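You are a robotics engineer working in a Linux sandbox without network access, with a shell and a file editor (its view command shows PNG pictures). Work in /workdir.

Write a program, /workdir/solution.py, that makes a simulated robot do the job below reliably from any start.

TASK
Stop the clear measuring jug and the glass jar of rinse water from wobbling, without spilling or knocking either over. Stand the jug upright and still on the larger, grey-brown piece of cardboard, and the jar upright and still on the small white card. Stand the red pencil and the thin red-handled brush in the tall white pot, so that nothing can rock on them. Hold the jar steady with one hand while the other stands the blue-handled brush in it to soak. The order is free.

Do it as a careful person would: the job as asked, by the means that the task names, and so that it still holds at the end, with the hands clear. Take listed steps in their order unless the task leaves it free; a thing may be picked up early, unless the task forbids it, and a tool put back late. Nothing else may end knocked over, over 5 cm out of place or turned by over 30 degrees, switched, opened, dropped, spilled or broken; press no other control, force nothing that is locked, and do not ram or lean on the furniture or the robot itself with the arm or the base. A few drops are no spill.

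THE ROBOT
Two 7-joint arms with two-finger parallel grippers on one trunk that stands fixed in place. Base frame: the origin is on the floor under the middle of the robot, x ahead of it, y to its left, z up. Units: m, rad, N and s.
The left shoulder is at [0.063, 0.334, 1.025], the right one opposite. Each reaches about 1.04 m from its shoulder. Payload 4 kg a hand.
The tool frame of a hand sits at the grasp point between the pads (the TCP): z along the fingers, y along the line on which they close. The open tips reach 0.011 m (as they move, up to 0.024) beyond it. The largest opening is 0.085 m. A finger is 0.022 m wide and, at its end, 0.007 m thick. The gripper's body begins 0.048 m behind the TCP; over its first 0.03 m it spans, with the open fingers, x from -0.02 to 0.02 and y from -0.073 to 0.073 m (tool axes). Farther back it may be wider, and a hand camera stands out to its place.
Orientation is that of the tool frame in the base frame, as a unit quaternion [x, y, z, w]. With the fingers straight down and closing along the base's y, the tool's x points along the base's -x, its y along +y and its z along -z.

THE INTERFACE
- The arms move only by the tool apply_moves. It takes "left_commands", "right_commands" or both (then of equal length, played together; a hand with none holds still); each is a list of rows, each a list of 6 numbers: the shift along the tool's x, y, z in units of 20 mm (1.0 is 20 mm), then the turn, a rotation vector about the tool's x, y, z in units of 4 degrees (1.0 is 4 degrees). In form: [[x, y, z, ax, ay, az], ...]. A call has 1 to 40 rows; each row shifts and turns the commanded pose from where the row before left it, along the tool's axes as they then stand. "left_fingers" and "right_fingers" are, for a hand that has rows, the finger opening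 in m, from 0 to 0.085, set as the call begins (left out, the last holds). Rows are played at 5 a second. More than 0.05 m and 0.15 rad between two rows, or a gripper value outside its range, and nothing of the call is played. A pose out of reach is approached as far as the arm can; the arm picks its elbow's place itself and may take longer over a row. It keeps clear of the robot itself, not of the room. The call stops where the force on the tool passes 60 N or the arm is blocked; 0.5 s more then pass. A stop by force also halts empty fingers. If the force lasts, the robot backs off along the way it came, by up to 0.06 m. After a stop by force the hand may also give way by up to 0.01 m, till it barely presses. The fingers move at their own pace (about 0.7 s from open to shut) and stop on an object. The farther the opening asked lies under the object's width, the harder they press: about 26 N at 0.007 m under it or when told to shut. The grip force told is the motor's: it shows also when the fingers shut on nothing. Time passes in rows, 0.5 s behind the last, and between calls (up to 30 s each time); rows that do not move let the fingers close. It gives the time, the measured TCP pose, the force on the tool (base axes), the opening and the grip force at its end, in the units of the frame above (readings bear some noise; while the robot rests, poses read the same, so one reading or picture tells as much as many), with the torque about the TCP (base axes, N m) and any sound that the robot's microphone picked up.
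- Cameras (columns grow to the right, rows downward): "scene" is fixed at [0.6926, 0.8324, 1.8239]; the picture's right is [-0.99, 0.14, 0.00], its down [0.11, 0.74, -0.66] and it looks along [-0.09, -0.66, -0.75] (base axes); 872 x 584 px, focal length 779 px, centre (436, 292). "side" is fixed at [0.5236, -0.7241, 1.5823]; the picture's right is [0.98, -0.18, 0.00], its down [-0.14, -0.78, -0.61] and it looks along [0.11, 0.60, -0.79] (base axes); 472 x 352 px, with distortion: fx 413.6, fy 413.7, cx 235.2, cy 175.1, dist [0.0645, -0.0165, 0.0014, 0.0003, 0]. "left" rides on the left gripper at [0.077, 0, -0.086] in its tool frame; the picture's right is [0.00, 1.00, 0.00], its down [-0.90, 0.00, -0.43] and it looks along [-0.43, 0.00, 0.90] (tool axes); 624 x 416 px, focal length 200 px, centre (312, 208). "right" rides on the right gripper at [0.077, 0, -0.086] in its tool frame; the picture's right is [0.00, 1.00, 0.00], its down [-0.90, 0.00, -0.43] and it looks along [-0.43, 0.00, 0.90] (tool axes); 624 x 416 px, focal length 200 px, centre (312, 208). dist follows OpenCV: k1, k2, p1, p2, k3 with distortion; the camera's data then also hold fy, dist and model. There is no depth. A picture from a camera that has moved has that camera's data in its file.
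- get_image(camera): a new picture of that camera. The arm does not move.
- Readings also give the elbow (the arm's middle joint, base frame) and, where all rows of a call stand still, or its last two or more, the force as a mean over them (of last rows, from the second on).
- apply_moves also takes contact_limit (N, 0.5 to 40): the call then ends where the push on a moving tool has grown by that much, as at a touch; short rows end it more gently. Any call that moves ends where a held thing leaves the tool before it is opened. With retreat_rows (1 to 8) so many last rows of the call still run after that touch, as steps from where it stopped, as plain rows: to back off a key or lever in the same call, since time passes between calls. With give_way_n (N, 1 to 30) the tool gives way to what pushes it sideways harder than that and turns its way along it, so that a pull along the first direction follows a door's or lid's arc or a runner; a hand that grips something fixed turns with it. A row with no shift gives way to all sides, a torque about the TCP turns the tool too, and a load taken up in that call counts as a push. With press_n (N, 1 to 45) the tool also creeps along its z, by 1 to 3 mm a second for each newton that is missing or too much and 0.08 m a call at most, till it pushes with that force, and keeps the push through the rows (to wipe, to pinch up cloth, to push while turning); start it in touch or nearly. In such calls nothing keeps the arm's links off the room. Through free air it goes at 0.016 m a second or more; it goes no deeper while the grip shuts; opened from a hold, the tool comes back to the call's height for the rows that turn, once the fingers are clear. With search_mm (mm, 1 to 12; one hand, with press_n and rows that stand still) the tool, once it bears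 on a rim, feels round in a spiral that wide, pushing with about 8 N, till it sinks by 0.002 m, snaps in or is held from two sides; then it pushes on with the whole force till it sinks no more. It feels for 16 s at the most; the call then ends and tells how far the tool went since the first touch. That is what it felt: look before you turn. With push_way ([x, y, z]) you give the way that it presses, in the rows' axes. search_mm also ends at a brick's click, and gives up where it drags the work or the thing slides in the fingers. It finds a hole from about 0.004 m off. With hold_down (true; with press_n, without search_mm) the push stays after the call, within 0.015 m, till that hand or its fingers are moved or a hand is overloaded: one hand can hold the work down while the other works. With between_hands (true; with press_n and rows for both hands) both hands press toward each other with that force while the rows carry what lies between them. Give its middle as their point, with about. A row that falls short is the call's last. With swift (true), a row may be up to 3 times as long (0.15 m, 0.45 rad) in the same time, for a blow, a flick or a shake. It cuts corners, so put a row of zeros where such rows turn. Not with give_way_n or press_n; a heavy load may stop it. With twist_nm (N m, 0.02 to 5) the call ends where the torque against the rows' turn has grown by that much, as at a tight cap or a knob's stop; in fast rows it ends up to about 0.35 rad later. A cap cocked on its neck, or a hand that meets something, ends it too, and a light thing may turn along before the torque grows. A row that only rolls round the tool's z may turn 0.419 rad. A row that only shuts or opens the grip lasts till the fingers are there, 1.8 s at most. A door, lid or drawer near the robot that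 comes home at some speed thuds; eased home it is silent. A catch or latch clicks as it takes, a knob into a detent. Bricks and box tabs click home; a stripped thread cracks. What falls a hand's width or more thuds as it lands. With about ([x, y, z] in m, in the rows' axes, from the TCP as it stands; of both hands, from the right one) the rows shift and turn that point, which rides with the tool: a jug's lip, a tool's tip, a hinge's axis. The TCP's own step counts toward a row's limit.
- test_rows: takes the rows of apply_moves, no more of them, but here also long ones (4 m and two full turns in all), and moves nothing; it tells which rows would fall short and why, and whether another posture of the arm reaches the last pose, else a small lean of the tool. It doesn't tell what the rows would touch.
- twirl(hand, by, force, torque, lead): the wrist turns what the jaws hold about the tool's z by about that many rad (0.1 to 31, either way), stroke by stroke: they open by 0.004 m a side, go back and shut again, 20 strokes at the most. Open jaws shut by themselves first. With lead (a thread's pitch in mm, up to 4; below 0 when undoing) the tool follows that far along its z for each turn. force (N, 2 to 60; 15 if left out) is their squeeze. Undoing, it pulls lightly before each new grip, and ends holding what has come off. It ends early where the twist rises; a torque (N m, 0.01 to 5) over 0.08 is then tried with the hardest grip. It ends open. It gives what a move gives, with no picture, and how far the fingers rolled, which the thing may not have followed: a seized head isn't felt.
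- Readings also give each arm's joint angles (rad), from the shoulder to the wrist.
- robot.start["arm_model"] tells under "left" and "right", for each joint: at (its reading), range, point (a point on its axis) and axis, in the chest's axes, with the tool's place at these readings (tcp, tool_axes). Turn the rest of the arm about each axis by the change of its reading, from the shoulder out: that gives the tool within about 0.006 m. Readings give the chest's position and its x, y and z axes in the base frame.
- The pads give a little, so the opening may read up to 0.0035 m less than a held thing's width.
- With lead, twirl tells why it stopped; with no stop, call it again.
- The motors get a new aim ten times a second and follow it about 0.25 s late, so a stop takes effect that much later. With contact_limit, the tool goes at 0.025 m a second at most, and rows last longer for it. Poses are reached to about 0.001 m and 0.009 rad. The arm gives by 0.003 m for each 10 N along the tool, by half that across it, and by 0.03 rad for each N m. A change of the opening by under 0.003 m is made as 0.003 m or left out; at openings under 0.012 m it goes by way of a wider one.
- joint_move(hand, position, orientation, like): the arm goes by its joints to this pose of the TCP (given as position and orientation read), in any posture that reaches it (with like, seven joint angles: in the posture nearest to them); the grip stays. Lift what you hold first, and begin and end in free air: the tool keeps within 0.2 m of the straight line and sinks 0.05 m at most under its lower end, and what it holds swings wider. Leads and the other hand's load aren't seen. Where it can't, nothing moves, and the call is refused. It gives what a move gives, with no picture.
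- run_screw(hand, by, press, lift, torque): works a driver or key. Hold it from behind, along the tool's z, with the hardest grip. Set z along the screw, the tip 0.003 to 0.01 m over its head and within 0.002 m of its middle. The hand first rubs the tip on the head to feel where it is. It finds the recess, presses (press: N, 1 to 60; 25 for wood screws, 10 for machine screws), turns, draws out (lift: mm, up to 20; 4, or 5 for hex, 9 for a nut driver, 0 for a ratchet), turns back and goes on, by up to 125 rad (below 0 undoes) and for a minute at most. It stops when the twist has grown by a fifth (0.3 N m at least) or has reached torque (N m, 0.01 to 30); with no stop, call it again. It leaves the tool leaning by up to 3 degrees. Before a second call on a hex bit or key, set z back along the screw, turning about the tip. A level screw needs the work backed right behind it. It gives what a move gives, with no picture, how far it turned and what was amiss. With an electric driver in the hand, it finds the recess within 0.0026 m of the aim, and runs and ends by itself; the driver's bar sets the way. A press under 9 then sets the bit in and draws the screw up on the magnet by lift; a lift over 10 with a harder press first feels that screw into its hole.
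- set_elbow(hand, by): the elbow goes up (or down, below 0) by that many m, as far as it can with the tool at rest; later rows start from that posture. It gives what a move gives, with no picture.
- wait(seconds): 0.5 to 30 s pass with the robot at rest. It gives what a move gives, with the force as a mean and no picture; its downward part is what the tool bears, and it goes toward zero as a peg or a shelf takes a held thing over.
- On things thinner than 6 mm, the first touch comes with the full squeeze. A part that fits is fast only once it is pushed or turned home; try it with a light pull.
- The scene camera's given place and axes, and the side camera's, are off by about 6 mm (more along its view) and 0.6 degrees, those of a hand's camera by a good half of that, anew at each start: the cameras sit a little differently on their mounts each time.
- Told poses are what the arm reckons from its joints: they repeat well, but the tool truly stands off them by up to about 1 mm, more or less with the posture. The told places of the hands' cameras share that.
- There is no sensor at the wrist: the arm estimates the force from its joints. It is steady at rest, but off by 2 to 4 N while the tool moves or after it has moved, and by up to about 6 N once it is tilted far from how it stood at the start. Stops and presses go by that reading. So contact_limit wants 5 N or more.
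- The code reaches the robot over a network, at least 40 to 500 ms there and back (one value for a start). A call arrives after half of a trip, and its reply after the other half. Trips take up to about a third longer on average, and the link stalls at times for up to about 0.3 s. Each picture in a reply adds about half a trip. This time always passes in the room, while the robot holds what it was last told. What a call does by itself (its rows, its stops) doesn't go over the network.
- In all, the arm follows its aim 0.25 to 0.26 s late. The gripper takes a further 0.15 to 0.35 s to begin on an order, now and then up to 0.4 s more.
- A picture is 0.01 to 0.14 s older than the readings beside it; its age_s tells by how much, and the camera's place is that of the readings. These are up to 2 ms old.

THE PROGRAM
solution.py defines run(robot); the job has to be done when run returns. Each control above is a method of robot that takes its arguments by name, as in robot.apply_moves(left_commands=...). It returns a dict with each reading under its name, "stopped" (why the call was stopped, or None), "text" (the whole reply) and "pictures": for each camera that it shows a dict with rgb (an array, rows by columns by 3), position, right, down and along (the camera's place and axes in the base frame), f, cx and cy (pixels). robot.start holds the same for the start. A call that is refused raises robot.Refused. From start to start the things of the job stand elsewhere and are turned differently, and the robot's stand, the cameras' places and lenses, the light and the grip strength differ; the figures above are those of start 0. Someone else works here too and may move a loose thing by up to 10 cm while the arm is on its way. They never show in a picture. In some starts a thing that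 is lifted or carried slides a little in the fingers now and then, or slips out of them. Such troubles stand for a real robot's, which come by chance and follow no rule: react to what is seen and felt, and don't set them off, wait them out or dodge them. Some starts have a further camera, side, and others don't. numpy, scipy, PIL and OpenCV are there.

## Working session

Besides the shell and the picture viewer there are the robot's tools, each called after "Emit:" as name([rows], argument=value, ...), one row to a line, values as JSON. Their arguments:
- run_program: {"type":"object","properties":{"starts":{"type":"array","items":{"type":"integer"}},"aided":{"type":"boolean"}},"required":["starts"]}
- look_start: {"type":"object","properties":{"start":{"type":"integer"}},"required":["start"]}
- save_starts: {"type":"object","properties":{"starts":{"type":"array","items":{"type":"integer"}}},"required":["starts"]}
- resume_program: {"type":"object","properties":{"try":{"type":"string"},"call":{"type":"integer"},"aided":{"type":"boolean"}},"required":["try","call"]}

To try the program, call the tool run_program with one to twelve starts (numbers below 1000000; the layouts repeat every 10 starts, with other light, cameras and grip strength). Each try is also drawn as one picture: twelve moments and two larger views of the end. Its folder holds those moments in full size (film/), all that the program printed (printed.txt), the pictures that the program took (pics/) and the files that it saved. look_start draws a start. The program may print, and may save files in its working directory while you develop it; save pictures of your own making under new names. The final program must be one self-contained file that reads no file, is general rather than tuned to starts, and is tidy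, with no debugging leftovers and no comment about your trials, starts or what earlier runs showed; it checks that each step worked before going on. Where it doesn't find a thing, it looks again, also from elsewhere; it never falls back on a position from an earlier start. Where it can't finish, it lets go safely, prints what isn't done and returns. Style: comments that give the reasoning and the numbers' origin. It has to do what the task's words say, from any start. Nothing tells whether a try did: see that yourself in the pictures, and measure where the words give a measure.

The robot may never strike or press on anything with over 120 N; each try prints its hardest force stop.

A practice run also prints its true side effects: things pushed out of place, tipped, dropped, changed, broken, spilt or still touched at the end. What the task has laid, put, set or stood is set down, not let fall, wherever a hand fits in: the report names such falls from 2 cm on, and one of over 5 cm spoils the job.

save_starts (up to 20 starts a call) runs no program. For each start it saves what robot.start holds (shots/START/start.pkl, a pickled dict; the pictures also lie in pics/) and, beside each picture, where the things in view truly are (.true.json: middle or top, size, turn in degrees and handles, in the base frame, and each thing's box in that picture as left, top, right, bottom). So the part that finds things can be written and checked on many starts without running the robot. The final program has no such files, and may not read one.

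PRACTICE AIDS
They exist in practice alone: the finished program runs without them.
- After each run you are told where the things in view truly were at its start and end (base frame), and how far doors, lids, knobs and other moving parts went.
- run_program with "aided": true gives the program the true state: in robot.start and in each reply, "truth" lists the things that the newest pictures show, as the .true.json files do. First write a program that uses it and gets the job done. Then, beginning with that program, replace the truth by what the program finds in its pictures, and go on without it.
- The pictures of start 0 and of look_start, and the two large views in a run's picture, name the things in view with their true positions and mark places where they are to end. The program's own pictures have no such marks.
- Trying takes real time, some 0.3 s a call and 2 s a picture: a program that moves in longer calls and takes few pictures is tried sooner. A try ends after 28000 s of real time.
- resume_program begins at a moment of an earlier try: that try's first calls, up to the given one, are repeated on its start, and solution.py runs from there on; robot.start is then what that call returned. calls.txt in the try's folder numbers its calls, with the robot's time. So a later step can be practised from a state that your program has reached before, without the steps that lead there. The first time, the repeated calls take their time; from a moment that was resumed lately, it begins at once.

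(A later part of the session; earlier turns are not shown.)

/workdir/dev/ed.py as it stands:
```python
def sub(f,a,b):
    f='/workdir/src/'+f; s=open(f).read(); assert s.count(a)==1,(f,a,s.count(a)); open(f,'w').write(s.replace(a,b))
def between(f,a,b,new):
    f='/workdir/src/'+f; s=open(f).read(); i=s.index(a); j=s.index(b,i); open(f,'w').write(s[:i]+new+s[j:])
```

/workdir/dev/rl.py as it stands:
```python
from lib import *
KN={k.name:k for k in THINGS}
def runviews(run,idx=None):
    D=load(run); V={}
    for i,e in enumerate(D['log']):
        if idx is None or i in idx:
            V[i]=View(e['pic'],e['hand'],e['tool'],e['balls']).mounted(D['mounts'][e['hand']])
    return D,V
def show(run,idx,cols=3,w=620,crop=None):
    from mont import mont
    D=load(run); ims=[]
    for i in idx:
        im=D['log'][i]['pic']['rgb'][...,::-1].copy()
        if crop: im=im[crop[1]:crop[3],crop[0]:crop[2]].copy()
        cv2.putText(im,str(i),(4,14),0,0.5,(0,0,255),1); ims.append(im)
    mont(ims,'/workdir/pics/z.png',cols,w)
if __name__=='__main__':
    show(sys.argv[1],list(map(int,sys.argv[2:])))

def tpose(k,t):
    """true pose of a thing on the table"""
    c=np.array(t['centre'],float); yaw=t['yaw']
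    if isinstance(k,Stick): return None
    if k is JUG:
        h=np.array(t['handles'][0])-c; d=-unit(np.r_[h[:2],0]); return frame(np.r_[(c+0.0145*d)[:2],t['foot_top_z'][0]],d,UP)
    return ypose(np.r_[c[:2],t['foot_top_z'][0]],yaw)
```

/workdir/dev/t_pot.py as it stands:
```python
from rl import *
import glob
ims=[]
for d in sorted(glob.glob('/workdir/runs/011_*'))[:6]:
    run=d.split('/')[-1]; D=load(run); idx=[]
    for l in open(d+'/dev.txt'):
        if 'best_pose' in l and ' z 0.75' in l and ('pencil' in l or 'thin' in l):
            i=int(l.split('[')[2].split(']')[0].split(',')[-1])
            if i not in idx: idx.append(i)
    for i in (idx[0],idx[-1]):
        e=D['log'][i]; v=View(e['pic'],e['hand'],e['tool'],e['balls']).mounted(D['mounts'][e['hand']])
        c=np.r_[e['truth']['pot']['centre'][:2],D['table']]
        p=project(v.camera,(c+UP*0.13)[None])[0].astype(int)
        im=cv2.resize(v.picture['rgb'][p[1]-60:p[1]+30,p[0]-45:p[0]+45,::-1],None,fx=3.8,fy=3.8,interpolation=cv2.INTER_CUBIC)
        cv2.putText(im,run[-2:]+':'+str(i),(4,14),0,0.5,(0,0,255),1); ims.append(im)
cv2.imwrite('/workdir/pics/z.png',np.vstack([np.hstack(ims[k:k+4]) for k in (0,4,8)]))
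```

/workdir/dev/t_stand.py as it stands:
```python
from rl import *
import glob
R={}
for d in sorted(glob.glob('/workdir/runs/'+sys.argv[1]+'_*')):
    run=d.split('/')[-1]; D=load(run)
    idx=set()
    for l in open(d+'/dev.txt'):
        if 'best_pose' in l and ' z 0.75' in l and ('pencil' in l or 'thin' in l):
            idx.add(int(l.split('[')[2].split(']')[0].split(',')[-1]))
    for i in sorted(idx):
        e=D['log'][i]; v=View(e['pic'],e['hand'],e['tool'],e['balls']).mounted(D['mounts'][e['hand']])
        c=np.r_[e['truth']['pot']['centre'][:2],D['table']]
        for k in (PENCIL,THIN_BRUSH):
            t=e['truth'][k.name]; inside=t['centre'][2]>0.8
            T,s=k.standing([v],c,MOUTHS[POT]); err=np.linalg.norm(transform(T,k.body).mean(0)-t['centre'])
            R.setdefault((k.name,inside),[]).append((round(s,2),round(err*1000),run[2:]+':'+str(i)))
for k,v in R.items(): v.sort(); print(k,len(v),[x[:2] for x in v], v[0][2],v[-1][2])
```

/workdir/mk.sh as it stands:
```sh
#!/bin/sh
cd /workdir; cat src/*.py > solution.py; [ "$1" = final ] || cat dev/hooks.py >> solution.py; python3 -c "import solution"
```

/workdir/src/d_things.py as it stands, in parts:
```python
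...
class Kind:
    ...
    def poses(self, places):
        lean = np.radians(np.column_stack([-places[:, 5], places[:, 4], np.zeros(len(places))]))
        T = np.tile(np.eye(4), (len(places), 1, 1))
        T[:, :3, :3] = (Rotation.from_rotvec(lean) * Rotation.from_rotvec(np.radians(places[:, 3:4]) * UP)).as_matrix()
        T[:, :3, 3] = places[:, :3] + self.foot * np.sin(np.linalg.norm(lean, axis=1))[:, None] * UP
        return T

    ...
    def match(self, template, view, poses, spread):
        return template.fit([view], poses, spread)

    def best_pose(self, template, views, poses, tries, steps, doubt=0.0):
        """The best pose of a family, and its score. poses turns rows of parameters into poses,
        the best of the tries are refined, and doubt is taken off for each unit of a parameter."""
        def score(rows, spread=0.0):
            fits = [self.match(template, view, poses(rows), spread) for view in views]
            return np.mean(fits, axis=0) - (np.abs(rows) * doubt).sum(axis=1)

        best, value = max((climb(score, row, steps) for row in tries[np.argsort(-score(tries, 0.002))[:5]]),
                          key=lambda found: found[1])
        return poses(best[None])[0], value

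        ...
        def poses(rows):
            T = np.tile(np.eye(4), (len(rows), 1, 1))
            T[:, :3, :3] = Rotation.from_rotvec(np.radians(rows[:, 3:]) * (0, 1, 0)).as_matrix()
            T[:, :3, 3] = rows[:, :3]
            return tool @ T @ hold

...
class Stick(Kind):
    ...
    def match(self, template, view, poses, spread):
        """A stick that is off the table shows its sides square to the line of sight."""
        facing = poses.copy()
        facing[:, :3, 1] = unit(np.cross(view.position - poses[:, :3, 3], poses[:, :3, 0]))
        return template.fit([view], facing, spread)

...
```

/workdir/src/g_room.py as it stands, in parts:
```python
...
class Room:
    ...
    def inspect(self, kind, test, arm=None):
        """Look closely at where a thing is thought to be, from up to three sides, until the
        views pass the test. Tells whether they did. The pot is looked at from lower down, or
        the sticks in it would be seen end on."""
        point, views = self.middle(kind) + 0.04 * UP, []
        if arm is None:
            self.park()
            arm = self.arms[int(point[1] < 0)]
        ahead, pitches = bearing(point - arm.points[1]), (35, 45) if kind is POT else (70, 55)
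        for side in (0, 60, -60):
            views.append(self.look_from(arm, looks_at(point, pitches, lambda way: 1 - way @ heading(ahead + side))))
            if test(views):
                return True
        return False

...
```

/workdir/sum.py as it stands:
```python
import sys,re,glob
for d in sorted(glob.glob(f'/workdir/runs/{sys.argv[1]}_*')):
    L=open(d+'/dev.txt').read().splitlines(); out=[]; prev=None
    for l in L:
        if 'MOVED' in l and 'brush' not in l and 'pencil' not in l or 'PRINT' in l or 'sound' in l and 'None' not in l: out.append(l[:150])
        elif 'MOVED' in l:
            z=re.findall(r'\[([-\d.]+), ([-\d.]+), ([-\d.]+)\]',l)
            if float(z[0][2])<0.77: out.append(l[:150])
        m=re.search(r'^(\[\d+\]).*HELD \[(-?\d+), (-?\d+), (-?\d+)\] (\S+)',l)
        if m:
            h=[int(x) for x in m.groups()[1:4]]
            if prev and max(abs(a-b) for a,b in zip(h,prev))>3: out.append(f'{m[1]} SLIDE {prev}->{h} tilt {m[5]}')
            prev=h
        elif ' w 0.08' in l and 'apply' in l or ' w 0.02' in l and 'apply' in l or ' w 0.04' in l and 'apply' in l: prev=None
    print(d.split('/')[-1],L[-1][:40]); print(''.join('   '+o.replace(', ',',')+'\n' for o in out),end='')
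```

View /workdir/pics/z.png

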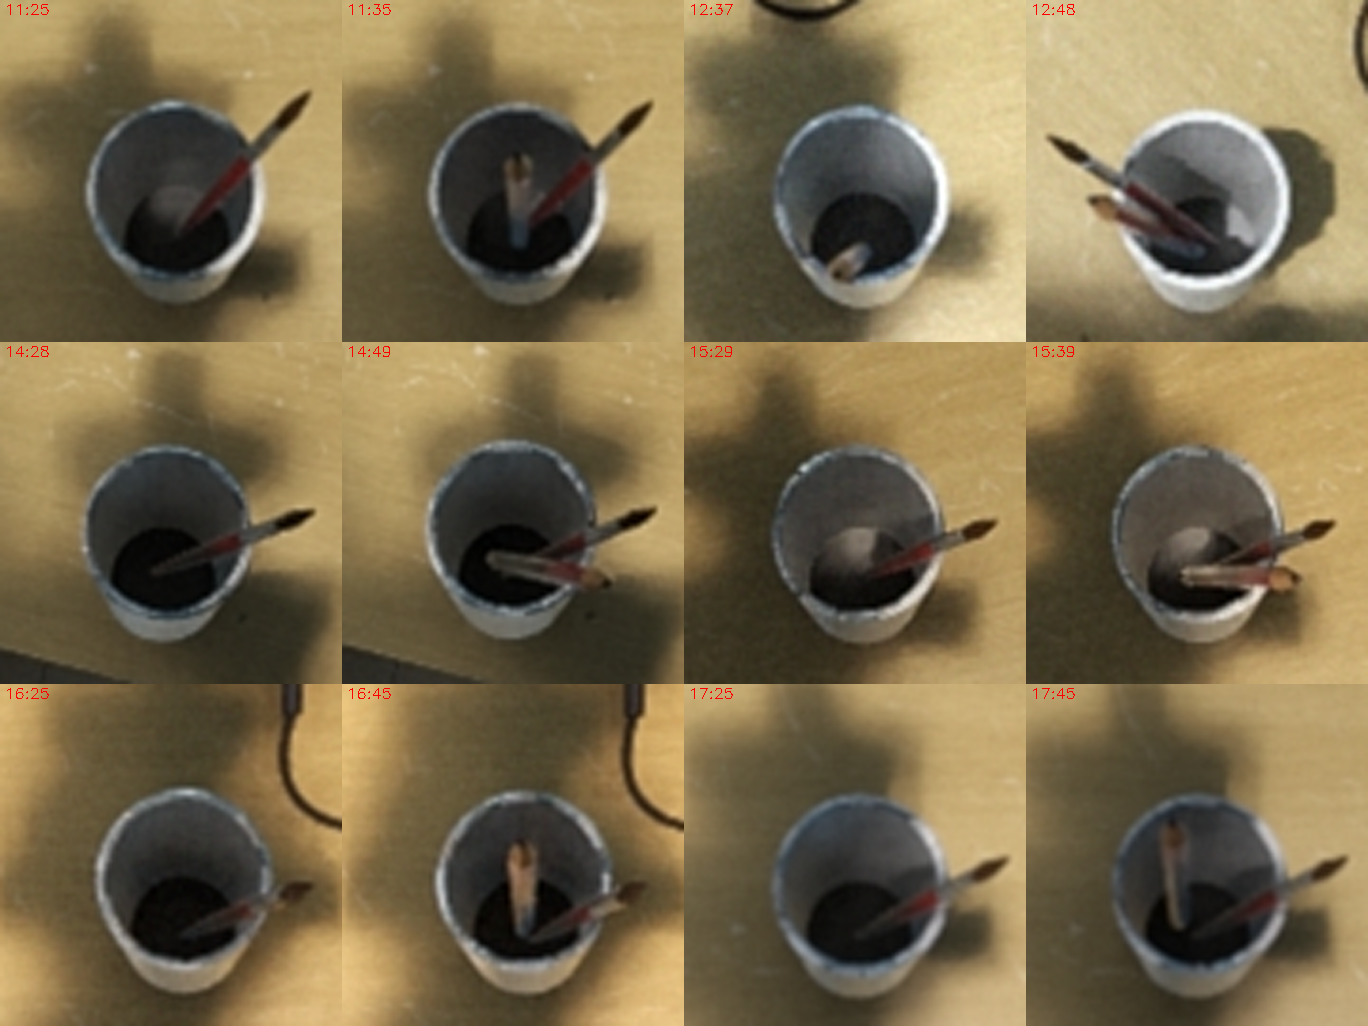

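```bash
cd /workdir/dev; sed -i "s/if 'best_pose' in l and ' z 0.75' in l and/if 'best_pose' in l and (' z 0.75' in l or ' z 0.76' in l) and/" t_pot.py t_stand.py; sed -i 's/fx=3.8,fy=3.8/fx=3,fy=3/' t_pot.py; python3 t_pot.py
```

```text
(no output)
```

View /workdir/pics/z.png

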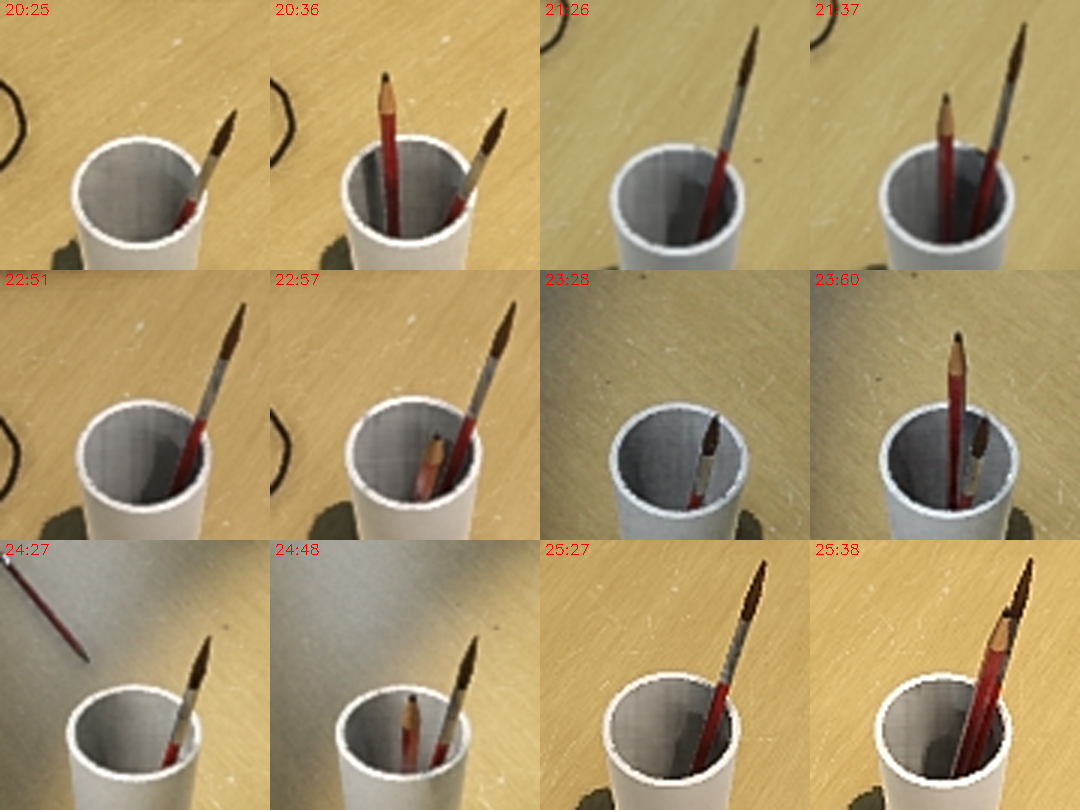

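```bash
cd /workdir/dev; python3 - <<'E'
from ed import *
f='d_things.py'
between(f,"    def best_pose(","        best, value = max(",'''    def best_pose(self, template, views, poses, tries, steps, doubt=0.0):
        """The best pose of a family, and its score. poses turns rows of parameters into poses,
        the best of the tries are refined, and doubt is taken off for each unit of a parameter.
        Of several views, two have to bear the pose out."""
        def score(rows, spread=0.0):
            fits = np.sort([self.match(template, view, poses(rows), spread) for view in views], axis=0)
            return fits[-2:].min(axis=0) - (np.abs(rows) * doubt).sum(axis=1)

''')
f='g_room.py'
sub(f,"from up to three sides, until the","from two or three sides, until the")
sub(f,"            if test(views):\n","            if len(views) > 1 and test(views):\n")
E
cd ..; ./mk.sh
```

```text
(no output)
```

Emit:
run_program(starts=[30,31,32,33,35,37,38,39], aided=true)

```text
start 30: the program ran to its end; ended at 517 s after 200 calls; force stops 0; side effects: none; picture: runs/013_start30/film.png
truly, at the start (base frame, m): measuring jug middle [0.539, -0.015, 0.829], turned -90.0 degrees; cardboard test panel middle [0.509, 0.177, 0.751], turned -164.0 degrees; rinse jar middle [0.725, -0.18, 0.792], turned -90.0 degrees; white name card middle [0.822, -0.031, 0.751], turned 148.0 degrees; pencil middle [0.55, 0.0, 0.754], turned -90.0 degrees; brush pot middle [0.546, -0.443, 0.812], turned 65.0 degrees; round paint brush middle [0.69, -0.184, 0.753], turned -90.0 degrees; flat paint brush middle [0.678, 0.214, 0.754], turned -81.0 degrees
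truly, at the end (base frame, m): measuring jug middle [0.509, 0.162, 0.825], turned -91.0 degrees; cardboard test panel middle [0.509, 0.177, 0.751], turned -164.0 degrees; rinse jar middle [0.824, -0.034, 0.794], turned -91.0 degrees; white name card middle [0.822, -0.031, 0.751], turned 148.0 degrees; pencil middle [0.53, -0.441, 0.84], turned 143.0 degrees; brush pot middle [0.546, -0.443, 0.812], turned 65.0 degrees; round paint brush middle [0.553, -0.426, 0.847], turned 69.0 degrees; flat paint brush middle [0.852, -0.009, 0.865], turned -141.0 degrees
truly, parts that move: gun turret turns from 0 (shut) to 70 (open) degrees: -0 at the start, -0 to -0 on the way, -0 at the end; dryer switch slides from 0 (shut) to 22 (open) mm: -0 at the start, -0 to -0 on the way, -0 at the end; glue gun trigger slides from 0 (shut) to 11 (open) mm: -0 at the start, -0 to -0 on the way, -0 at the end; glue gun switch slides from 0 (shut) to 12 (open) mm: 0 at the start, 0 to 0 on the way, 0 at the end

start 31: the program ran to its end; ended at 611 s after 225 calls; force stops 0; side effects: none; picture: runs/013_start31/film.png
truly, at the start (base frame, m): measuring jug middle [0.489, -0.065, 0.829], turned -90.0 degrees; cardboard test panel middle [0.429, 0.111, 0.751], turned 175.0 degrees; rinse jar middle [0.675, -0.23, 0.792], turned -90.0 degrees; white name card middle [0.729, -0.044, 0.751], turned 4.0 degrees; pencil middle [0.5, -0.05, 0.754], turned -90.0 degrees; brush pot middle [0.444, -0.339, 0.812], turned 29.0 degrees; round paint brush middle [0.64, -0.234, 0.753], turned -90.0 degrees; flat paint brush middle [0.586, 0.23, 0.754], turned 101.0 degrees; red flag middle [0.784, 0.262, 0.938], turned -96.0 degrees; shot glass of paint middle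 [0.679, 0.324, 0.775], turned -90.0 degrees; cardboard ship middle [0.785, 0.284, 0.843], turned -96.0 degrees
truly, at the end (base frame, m): measuring jug middle [0.432, 0.097, 0.825], turned -91.0 degrees; cardboard test panel middle [0.429, 0.111, 0.751], turned 175.0 degrees; rinse jar middle [0.729, -0.045, 0.794], turned -90.0 degrees; white name card middle [0.729, -0.044, 0.751], turned 4.0 degrees; pencil middle [0.453, -0.344, 0.841], turned 83.0 degrees; brush pot middle [0.444, -0.339, 0.812], turned 29.0 degrees; round paint brush middle [0.434, -0.326, 0.846], turned 147.0 degrees; flat paint brush middle [0.731, -0.007, 0.863], turned -95.0 degrees
truly, parts that move: gun turret turns from 0 (shut) to 70 (open) degrees: -0 at the start, -0 to -0 on the way, -0 at the end; dryer switch slides from 0 (shut) to 22 (open) mm: -0 at the start, -0 to -0 on the way, -0 at the end; top desk drawer slides from 0 (shut) to 360 (open) mm: 0 at the start, 0 to 0 on the way, 0 at the end; glue gun trigger slides from 0 (shut) to 11 (open) mm: -0 at the start, -0 to -0 on the way, -0 at the end

start 32: the program ran to its end; ended at 581 s after 231 calls; force stops 0; side effects: none; picture: runs/013_start32/film.png
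truly, at the start (base frame, m): measuring jug middle [0.439, -0.015, 0.829], turned -90.0 degrees; cardboard test panel middle [0.433, 0.36, 0.751], turned -112.0 degrees; rinse jar middle [0.625, -0.18, 0.792], turned -90.0 degrees; white name card middle [0.845, 0.018, 0.751], turned -146.0 degrees; pencil middle [0.45, 0.0, 0.754], turned -90.0 degrees; brush pot middle [0.483, -0.443, 0.812], turned 75.0 degrees; round paint brush middle [0.59, -0.184, 0.753], turned -90.0 degrees; flat paint brush middle [0.623, 0.095, 0.754], turned -90.0 degrees; red flag middle [0.734, 0.312, 0.938], turned -96.0 degrees
truly, at the end (base frame, m): measuring jug middle [0.432, 0.346, 0.825], turned -98.0 degrees; cardboard test panel middle [0.433, 0.36, 0.751], turned -112.0 degrees; rinse jar middle [0.849, 0.02, 0.794], turned -87.0 degrees; white name card middle [0.846, 0.018, 0.751], turned -146.0 degrees; pencil middle [0.489, -0.435, 0.84], turned 97.0 degrees; brush pot middle [0.483, -0.443, 0.812], turned 75.0 degrees; round paint brush middle [0.487, -0.427, 0.847], turned 74.0 degrees; flat paint brush middle [0.887, 0.017, 0.864], turned -177.0 degrees
truly, parts that move: gun turret turns from 0 (shut) to 70 (open) degrees: -0 at the start, -0 to -0 on the way, -0 at the end; dryer switch slides from 0 (shut) to 22 (open) mm: -0 at the start, -0 to -0 on the way, -0 at the end; glue gun trigger slides from 0 (shut) to 11 (open) mm: -0 at the start, -0 to -0 on the way, -0 at the end; glue gun switch slides from 0 (shut) to 12 (open) mm: 0 at the start, 0 to 0 on the way, 0 at the end; hot glue stick in the gun slides from 0 (shut) to 46 (open) mm: 0 at the start, 0 to 0 on the way, 0 at the end

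start 33: the program ran to its end; ended at 501 s after 198 calls; force stops 0; side effects: none; picture: runs/013_start33/film.png
truly, at the start (base frame, m): measuring jug middle [0.539, 0.035, 0.829], turned -90.0 degrees; cardboard test panel middle [0.528, 0.265, 0.751], turned 23.0 degrees; rinse jar middle [0.725, -0.13, 0.792], turned -90.0 degrees; white name card middle [0.953, 0.044, 0.751], turned -6.0 degrees; pencil middle [0.55, 0.05, 0.754], turned -90.0 degrees; brush pot middle [0.502, -0.258, 0.812], turned -68.0 degrees; round paint brush middle [0.69, -0.134, 0.753], turned -90.0 degrees; flat paint brush middle [0.71, 0.237, 0.754], turned 83.0 degrees
truly, at the end (base frame, m): measuring jug middle [0.529, 0.251, 0.825], turned -90.0 degrees; cardboard test panel middle [0.528, 0.265, 0.751], turned 23.0 degrees; rinse jar middle [0.953, 0.045, 0.794], turned -89.0 degrees; white name card middle [0.953, 0.044, 0.751], turned -6.0 degrees; pencil middle [0.508, -0.25, 0.841], turned 155.0 degrees; brush pot middle [0.502, -0.258, 0.812], turned -68.0 degrees; round paint brush middle [0.501, -0.276, 0.847], turned -89.0 degrees; flat paint brush middle [0.99, 0.053, 0.864], turned -165.0 degrees
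truly, parts that move: gun turret turns from 0 (shut) to 70 (open) degrees: -0 at the start, -0 to -0 on the way, -0 at the end; dryer switch slides from 0 (shut) to 22 (open) mm: -0 at the start, -0 to -0 on the way, -0 at the end; glue gun trigger slides from 0 (shut) to 11 (open) mm: -0 at the start, -0 to -0 on the way, -0 at the end; glue gun switch slides from 0 (shut) to 12 (open) mm: 0 at the start, 0 to 0 on the way, 0 at the end; top desk drawer slides from 0 (shut) to 360 (open) mm: 0 at the start, 0 to 0 on the way, 0 at the end

start 35: the program ran to its end; ended at 574 s after 215 calls; force stops 0; side effects: none; picture: runs/013_start35/film.png
truly, at the start (base frame, m): measuring jug middle [0.489, -0.065, 0.829], turned -90.0 degrees; cardboard test panel middle [0.494, 0.315, 0.751], turned 65.0 degrees; rinse jar middle [0.675, -0.23, 0.792], turned -90.0 degrees; white name card middle [0.633, -0.067, 0.751], turned -171.0 degrees; pencil middle [0.5, -0.05, 0.754], turned -90.0 degrees; brush pot middle [0.458, -0.448, 0.812], turned 139.0 degrees; round paint brush middle [0.64, -0.234, 0.753], turned -90.0 degrees; flat paint brush middle [0.65, 0.114, 0.754], turned 100.0 degrees
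truly, at the end (base frame, m): measuring jug middle [0.493, 0.301, 0.825], turned -92.0 degrees; cardboard test panel middle [0.494, 0.315, 0.751], turned 65.0 degrees; rinse jar middle [0.634, -0.066, 0.794], turned -90.0 degrees; white name card middle [0.633, -0.067, 0.751], turned -171.0 degrees; pencil middle [0.458, -0.459, 0.838], turned -75.0 degrees; brush pot middle [0.458, -0.448, 0.812], turned 139.0 degrees; round paint brush middle [0.466, -0.464, 0.847], turned -63.0 degrees; flat paint brush middle [0.656, -0.037, 0.864], turned -129.0 degrees
truly, parts that move: gun turret turns from 0 (shut) to 70 (open) degrees: -0 at the start, -0 to -0 on the way, -0 at the end; dryer switch slides from 0 (shut) to 22 (open) mm: -0 at the start, -0 to -0 on the way, -0 at the end; glue gun trigger slides from 0 (shut) to 11 (open) mm: -0 at the start, -0 to -0 on the way, -0 at the end; glue gun switch slides from 0 (shut) to 12 (open) mm: 0 at the start, 0 to 0 on the way, 0 at the end

start 37: the program ran to its end; ended at 543 s after 209 calls; force stops 0; side effects: none; picture: runs/013_start37/film.png
truly, at the start (base frame, m): measuring jug middle [0.439, -0.065, 0.829], turned -90.0 degrees; cardboard test panel middle [0.409, 0.115, 0.751], turned -172.0 degrees; rinse jar middle [0.625, -0.23, 0.792], turned -90.0 degrees; white name card middle [0.762, -0.024, 0.751], turned 175.0 degrees; pencil middle [0.45, -0.05, 0.754], turned -90.0 degrees; brush pot middle [0.474, -0.358, 0.812], turned -99.0 degrees; round paint brush middle [0.59, -0.234, 0.753], turned -90.0 degrees; flat paint brush middle [0.547, 0.133, 0.754], turned 106.0 degrees
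truly, at the end (base frame, m): measuring jug middle [0.409, 0.103, 0.825], turned -94.0 degrees; cardboard test panel middle [0.409, 0.115, 0.751], turned -172.0 degrees; rinse jar middle [0.76, -0.027, 0.794], turned -94.0 degrees; white name card middle [0.762, -0.024, 0.751], turned 175.0 degrees; pencil middle [0.476, -0.374, 0.84], turned -90.0 degrees; brush pot middle [0.474, -0.358, 0.812], turned -99.0 degrees; round paint brush middle [0.466, -0.375, 0.847], turned -104.0 degrees; flat paint brush middle [0.797, -0.029, 0.864], turned -179.0 degrees
truly, parts that move: gun turret turns from 0 (shut) to 70 (open) degrees: -0 at the start, -0 to -0 on the way, -0 at the end; dryer switch slides from 0 (shut) to 22 (open) mm: -0 at the start, -0 to -0 on the way, -0 at the end; glue gun trigger slides from 0 (shut) to 11 (open) mm: -0 at the start, -0 to -0 on the way, -0 at the end; glue gun switch slides from 0 (shut) to 12 (open) mm: 0 at the start, 0 to 0 on the way, 0 at the end

start 38: the program ran to its end; ended at 579 s after 216 calls; force stops 0; side effects: none; picture: runs/013_start38/film.png
truly, at the start (base frame, m): measuring jug middle [0.489, -0.015, 0.829], turned -90.0 degrees; cardboard test panel middle [0.419, 0.207, 0.751], turned 76.0 degrees; rinse jar middle [0.675, -0.18, 0.792], turned -90.0 degrees; white name card middle [0.845, -0.044, 0.751], turned 129.0 degrees; pencil middle [0.5, 0.0, 0.754], turned -90.0 degrees; brush pot middle [0.41, -0.37, 0.812], turned 34.0 degrees; round paint brush middle [0.64, -0.184, 0.753], turned -90.0 degrees; flat paint brush middle [0.636, 0.117, 0.754], turned 103.0 degrees; red flag middle [0.784, 0.312, 0.938], turned -96.0 degrees
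truly, at the end (base frame, m): measuring jug middle [0.432, 0.196, 0.825], turned -44.0 degrees; cardboard test panel middle [0.419, 0.207, 0.751], turned 76.0 degrees; rinse jar middle [0.846, -0.047, 0.794], turned -91.0 degrees; white name card middle [0.845, -0.044, 0.751], turned 129.0 degrees; pencil middle [0.404, -0.361, 0.837], turned 106.0 degrees; brush pot middle [0.41, -0.37, 0.812], turned 34.0 degrees; round paint brush middle [0.409, -0.352, 0.847], turned 90.0 degrees; flat paint brush middle [0.883, -0.043, 0.864], turned -179.0 degrees
truly, parts that move: gun turret turns from 0 (shut) to 70 (open) degrees: -0 at the start, -0 to -0 on the way, -0 at the end; dryer switch slides from 0 (shut) to 22 (open) mm: -0 at the start, -0 to -0 on the way, -0 at the end; glue gun switch slides from 0 (shut) to 12 (open) mm: 0 at the start, 0 to 0 on the way, 0 at the end; glue gun trigger slides from 0 (shut) to 11 (open) mm: -0 at the start, -0 to -0 on the way, -0 at the end; hot glue stick in the gun slides from 0 (shut) to 46 (open) mm: 0 at the start, 0 to 0 on the way, 0 at the end; top desk drawer slides from 0 (shut) to 360 (open) mm: 0 at the start, 0 to 0 on the way, 0 at the end

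start 39: the program ran to its end; ended at 646 s after 252 calls; force stops 0; side effects: none; picture: runs/013_start39/film.png
truly, at the start (base frame, m): measuring jug middle [0.439, -0.015, 0.829], turned -90.0 degrees; cardboard test panel middle [0.4, 0.25, 0.751], turned 98.0 degrees; rinse jar middle [0.625, -0.18, 0.792], turned -90.0 degrees; white name card middle [0.804, -0.058, 0.751], turned -86.0 degrees; pencil middle [0.45, 0.0, 0.754], turned -90.0 degrees; brush pot middle [0.532, -0.265, 0.812], turned -99.0 degrees; round paint brush middle [0.59, -0.184, 0.753], turned -90.0 degrees; flat paint brush middle [0.626, 0.033, 0.754], turned 16.0 degrees; red flag middle [0.734, 0.312, 0.938], turned -96.0 degrees; red paint pot cap middle [0.71, -0.215, 0.798], turned -90.0 degrees; dryer switch middle [0.715, -0.416, 0.8], slid to -0.0 (shut 0.0, open 0.022); red paint pot middle [0.71, -0.215, 0.775], turned -90.0 degrees; empty shot glass middle [0.69, -0.125, 0.775], turned -90.0 degrees
truly, at the end (base frame, m): measuring jug middle [0.402, 0.235, 0.825], turned -89.0 degrees; cardboard test panel middle [0.4, 0.25, 0.751], turned 98.0 degrees; rinse jar middle [0.805, -0.057, 0.794], turned -45.0 degrees; white name card middle [0.804, -0.058, 0.751], turned -86.0 degrees; pencil middle [0.516, -0.261, 0.84], turned 167.0 degrees; brush pot middle [0.532, -0.265, 0.812], turned -99.0 degrees; round paint brush middle [0.536, -0.283, 0.847], turned -108.0 degrees; flat paint brush middle [0.808, -0.095, 0.865], turned 95.0 degrees
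truly, parts that move: dryer switch slides from 0 (shut) to 22 (open) mm: -0 at the start, -0 to -0 on the way, -0 at the end; gun turret turns from 0 (shut) to 70 (open) degrees: -0 at the start, -0 to -0 on the way, -0 at the end; glue gun switch slides from 0 (shut) to 12 (open) mm: 0 at the start, 0 to 0 on the way, 0 at the end; glue gun trigger slides from 0 (shut) to 11 (open) mm: -0 at the start, -0 to -0 on the way, -0 at the end; hot glue stick in the gun slides from 0 (shut) to 46 (open) mm: 0 at the start, 0 to 0 on the way, 0 at the end
Setback: the right hand has missed the thin brush.
```

```bash
cd /workdir; ls; ls runs | tail -30; python3 sum.py 013 | tail -60; wc -l src/*; cat mk.sh
```

```text
dev
dev.txt
g.py
lg.sh
mk.sh
mont.py
pics
runs
shots
solution.py
src
start0
sum.py
tr.py
008_start9
009_start0
009_start3
009_start8
009_start9
010_start11
010_start12
010_start14
010_start15
010_start16
010_start17
010_start18
010_start29
011_start20
011_start21
011_start22
011_start23
011_start24
011_start25
011_start26
011_start27
012_start24
013_start30
013_start31
013_start32
013_start33
013_start35
013_start37
013_start38
013_start39
013_start30 [200] real 855 cpu 55
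013_start31 [225] real 1002 cpu 64
013_start32 [231] real 948 cpu 62
   [25] MOVED measuring jug [0.439,-0.015,0.829] [0.387,-0.053,0.822] -90.0 -98.0
   [25] MOVED pencil [0.45,0.0,0.754] [0.442,0.0,0.754] -90.0 -90.0
   [71] SLIDE [-8,0,12]->[-11,1,16] tilt 5
   [190] SLIDE [-69,0,22]->[-69,0,18] tilt 69
013_start33 [198] real 837 cpu 54
013_start35 [215] real 955 cpu 63
013_start37 [209] real 919 cpu 60
   [173] SLIDE [-81,-1,21]->[-80,-2,16] tilt 68
013_start38 [216] real 942 cpu 60
013_start39 [252] real 1063 cpu 81
   [95] MOVED round paint brush [0.619,-0.057,0.753] [0.595,-0.114,0.753] -150.0 -153.0
   [98] PRINT Setback: the right hand has missed the thin brush.
  105 src/a_head.py
  157 src/b_arm.py
  218 src/c_view.py
  231 src/d_things.py
   34 src/e_clutter.py
  124 src/f_space.py
  208 src/g_room.py
  449 src/h_job.py
 1526 total
#!/bin/sh
cd /workdir; cat src/*.py > solution.py; [ "$1" = final ] || cat dev/hooks.py >> solution.py; python3 -c "import solution"
```

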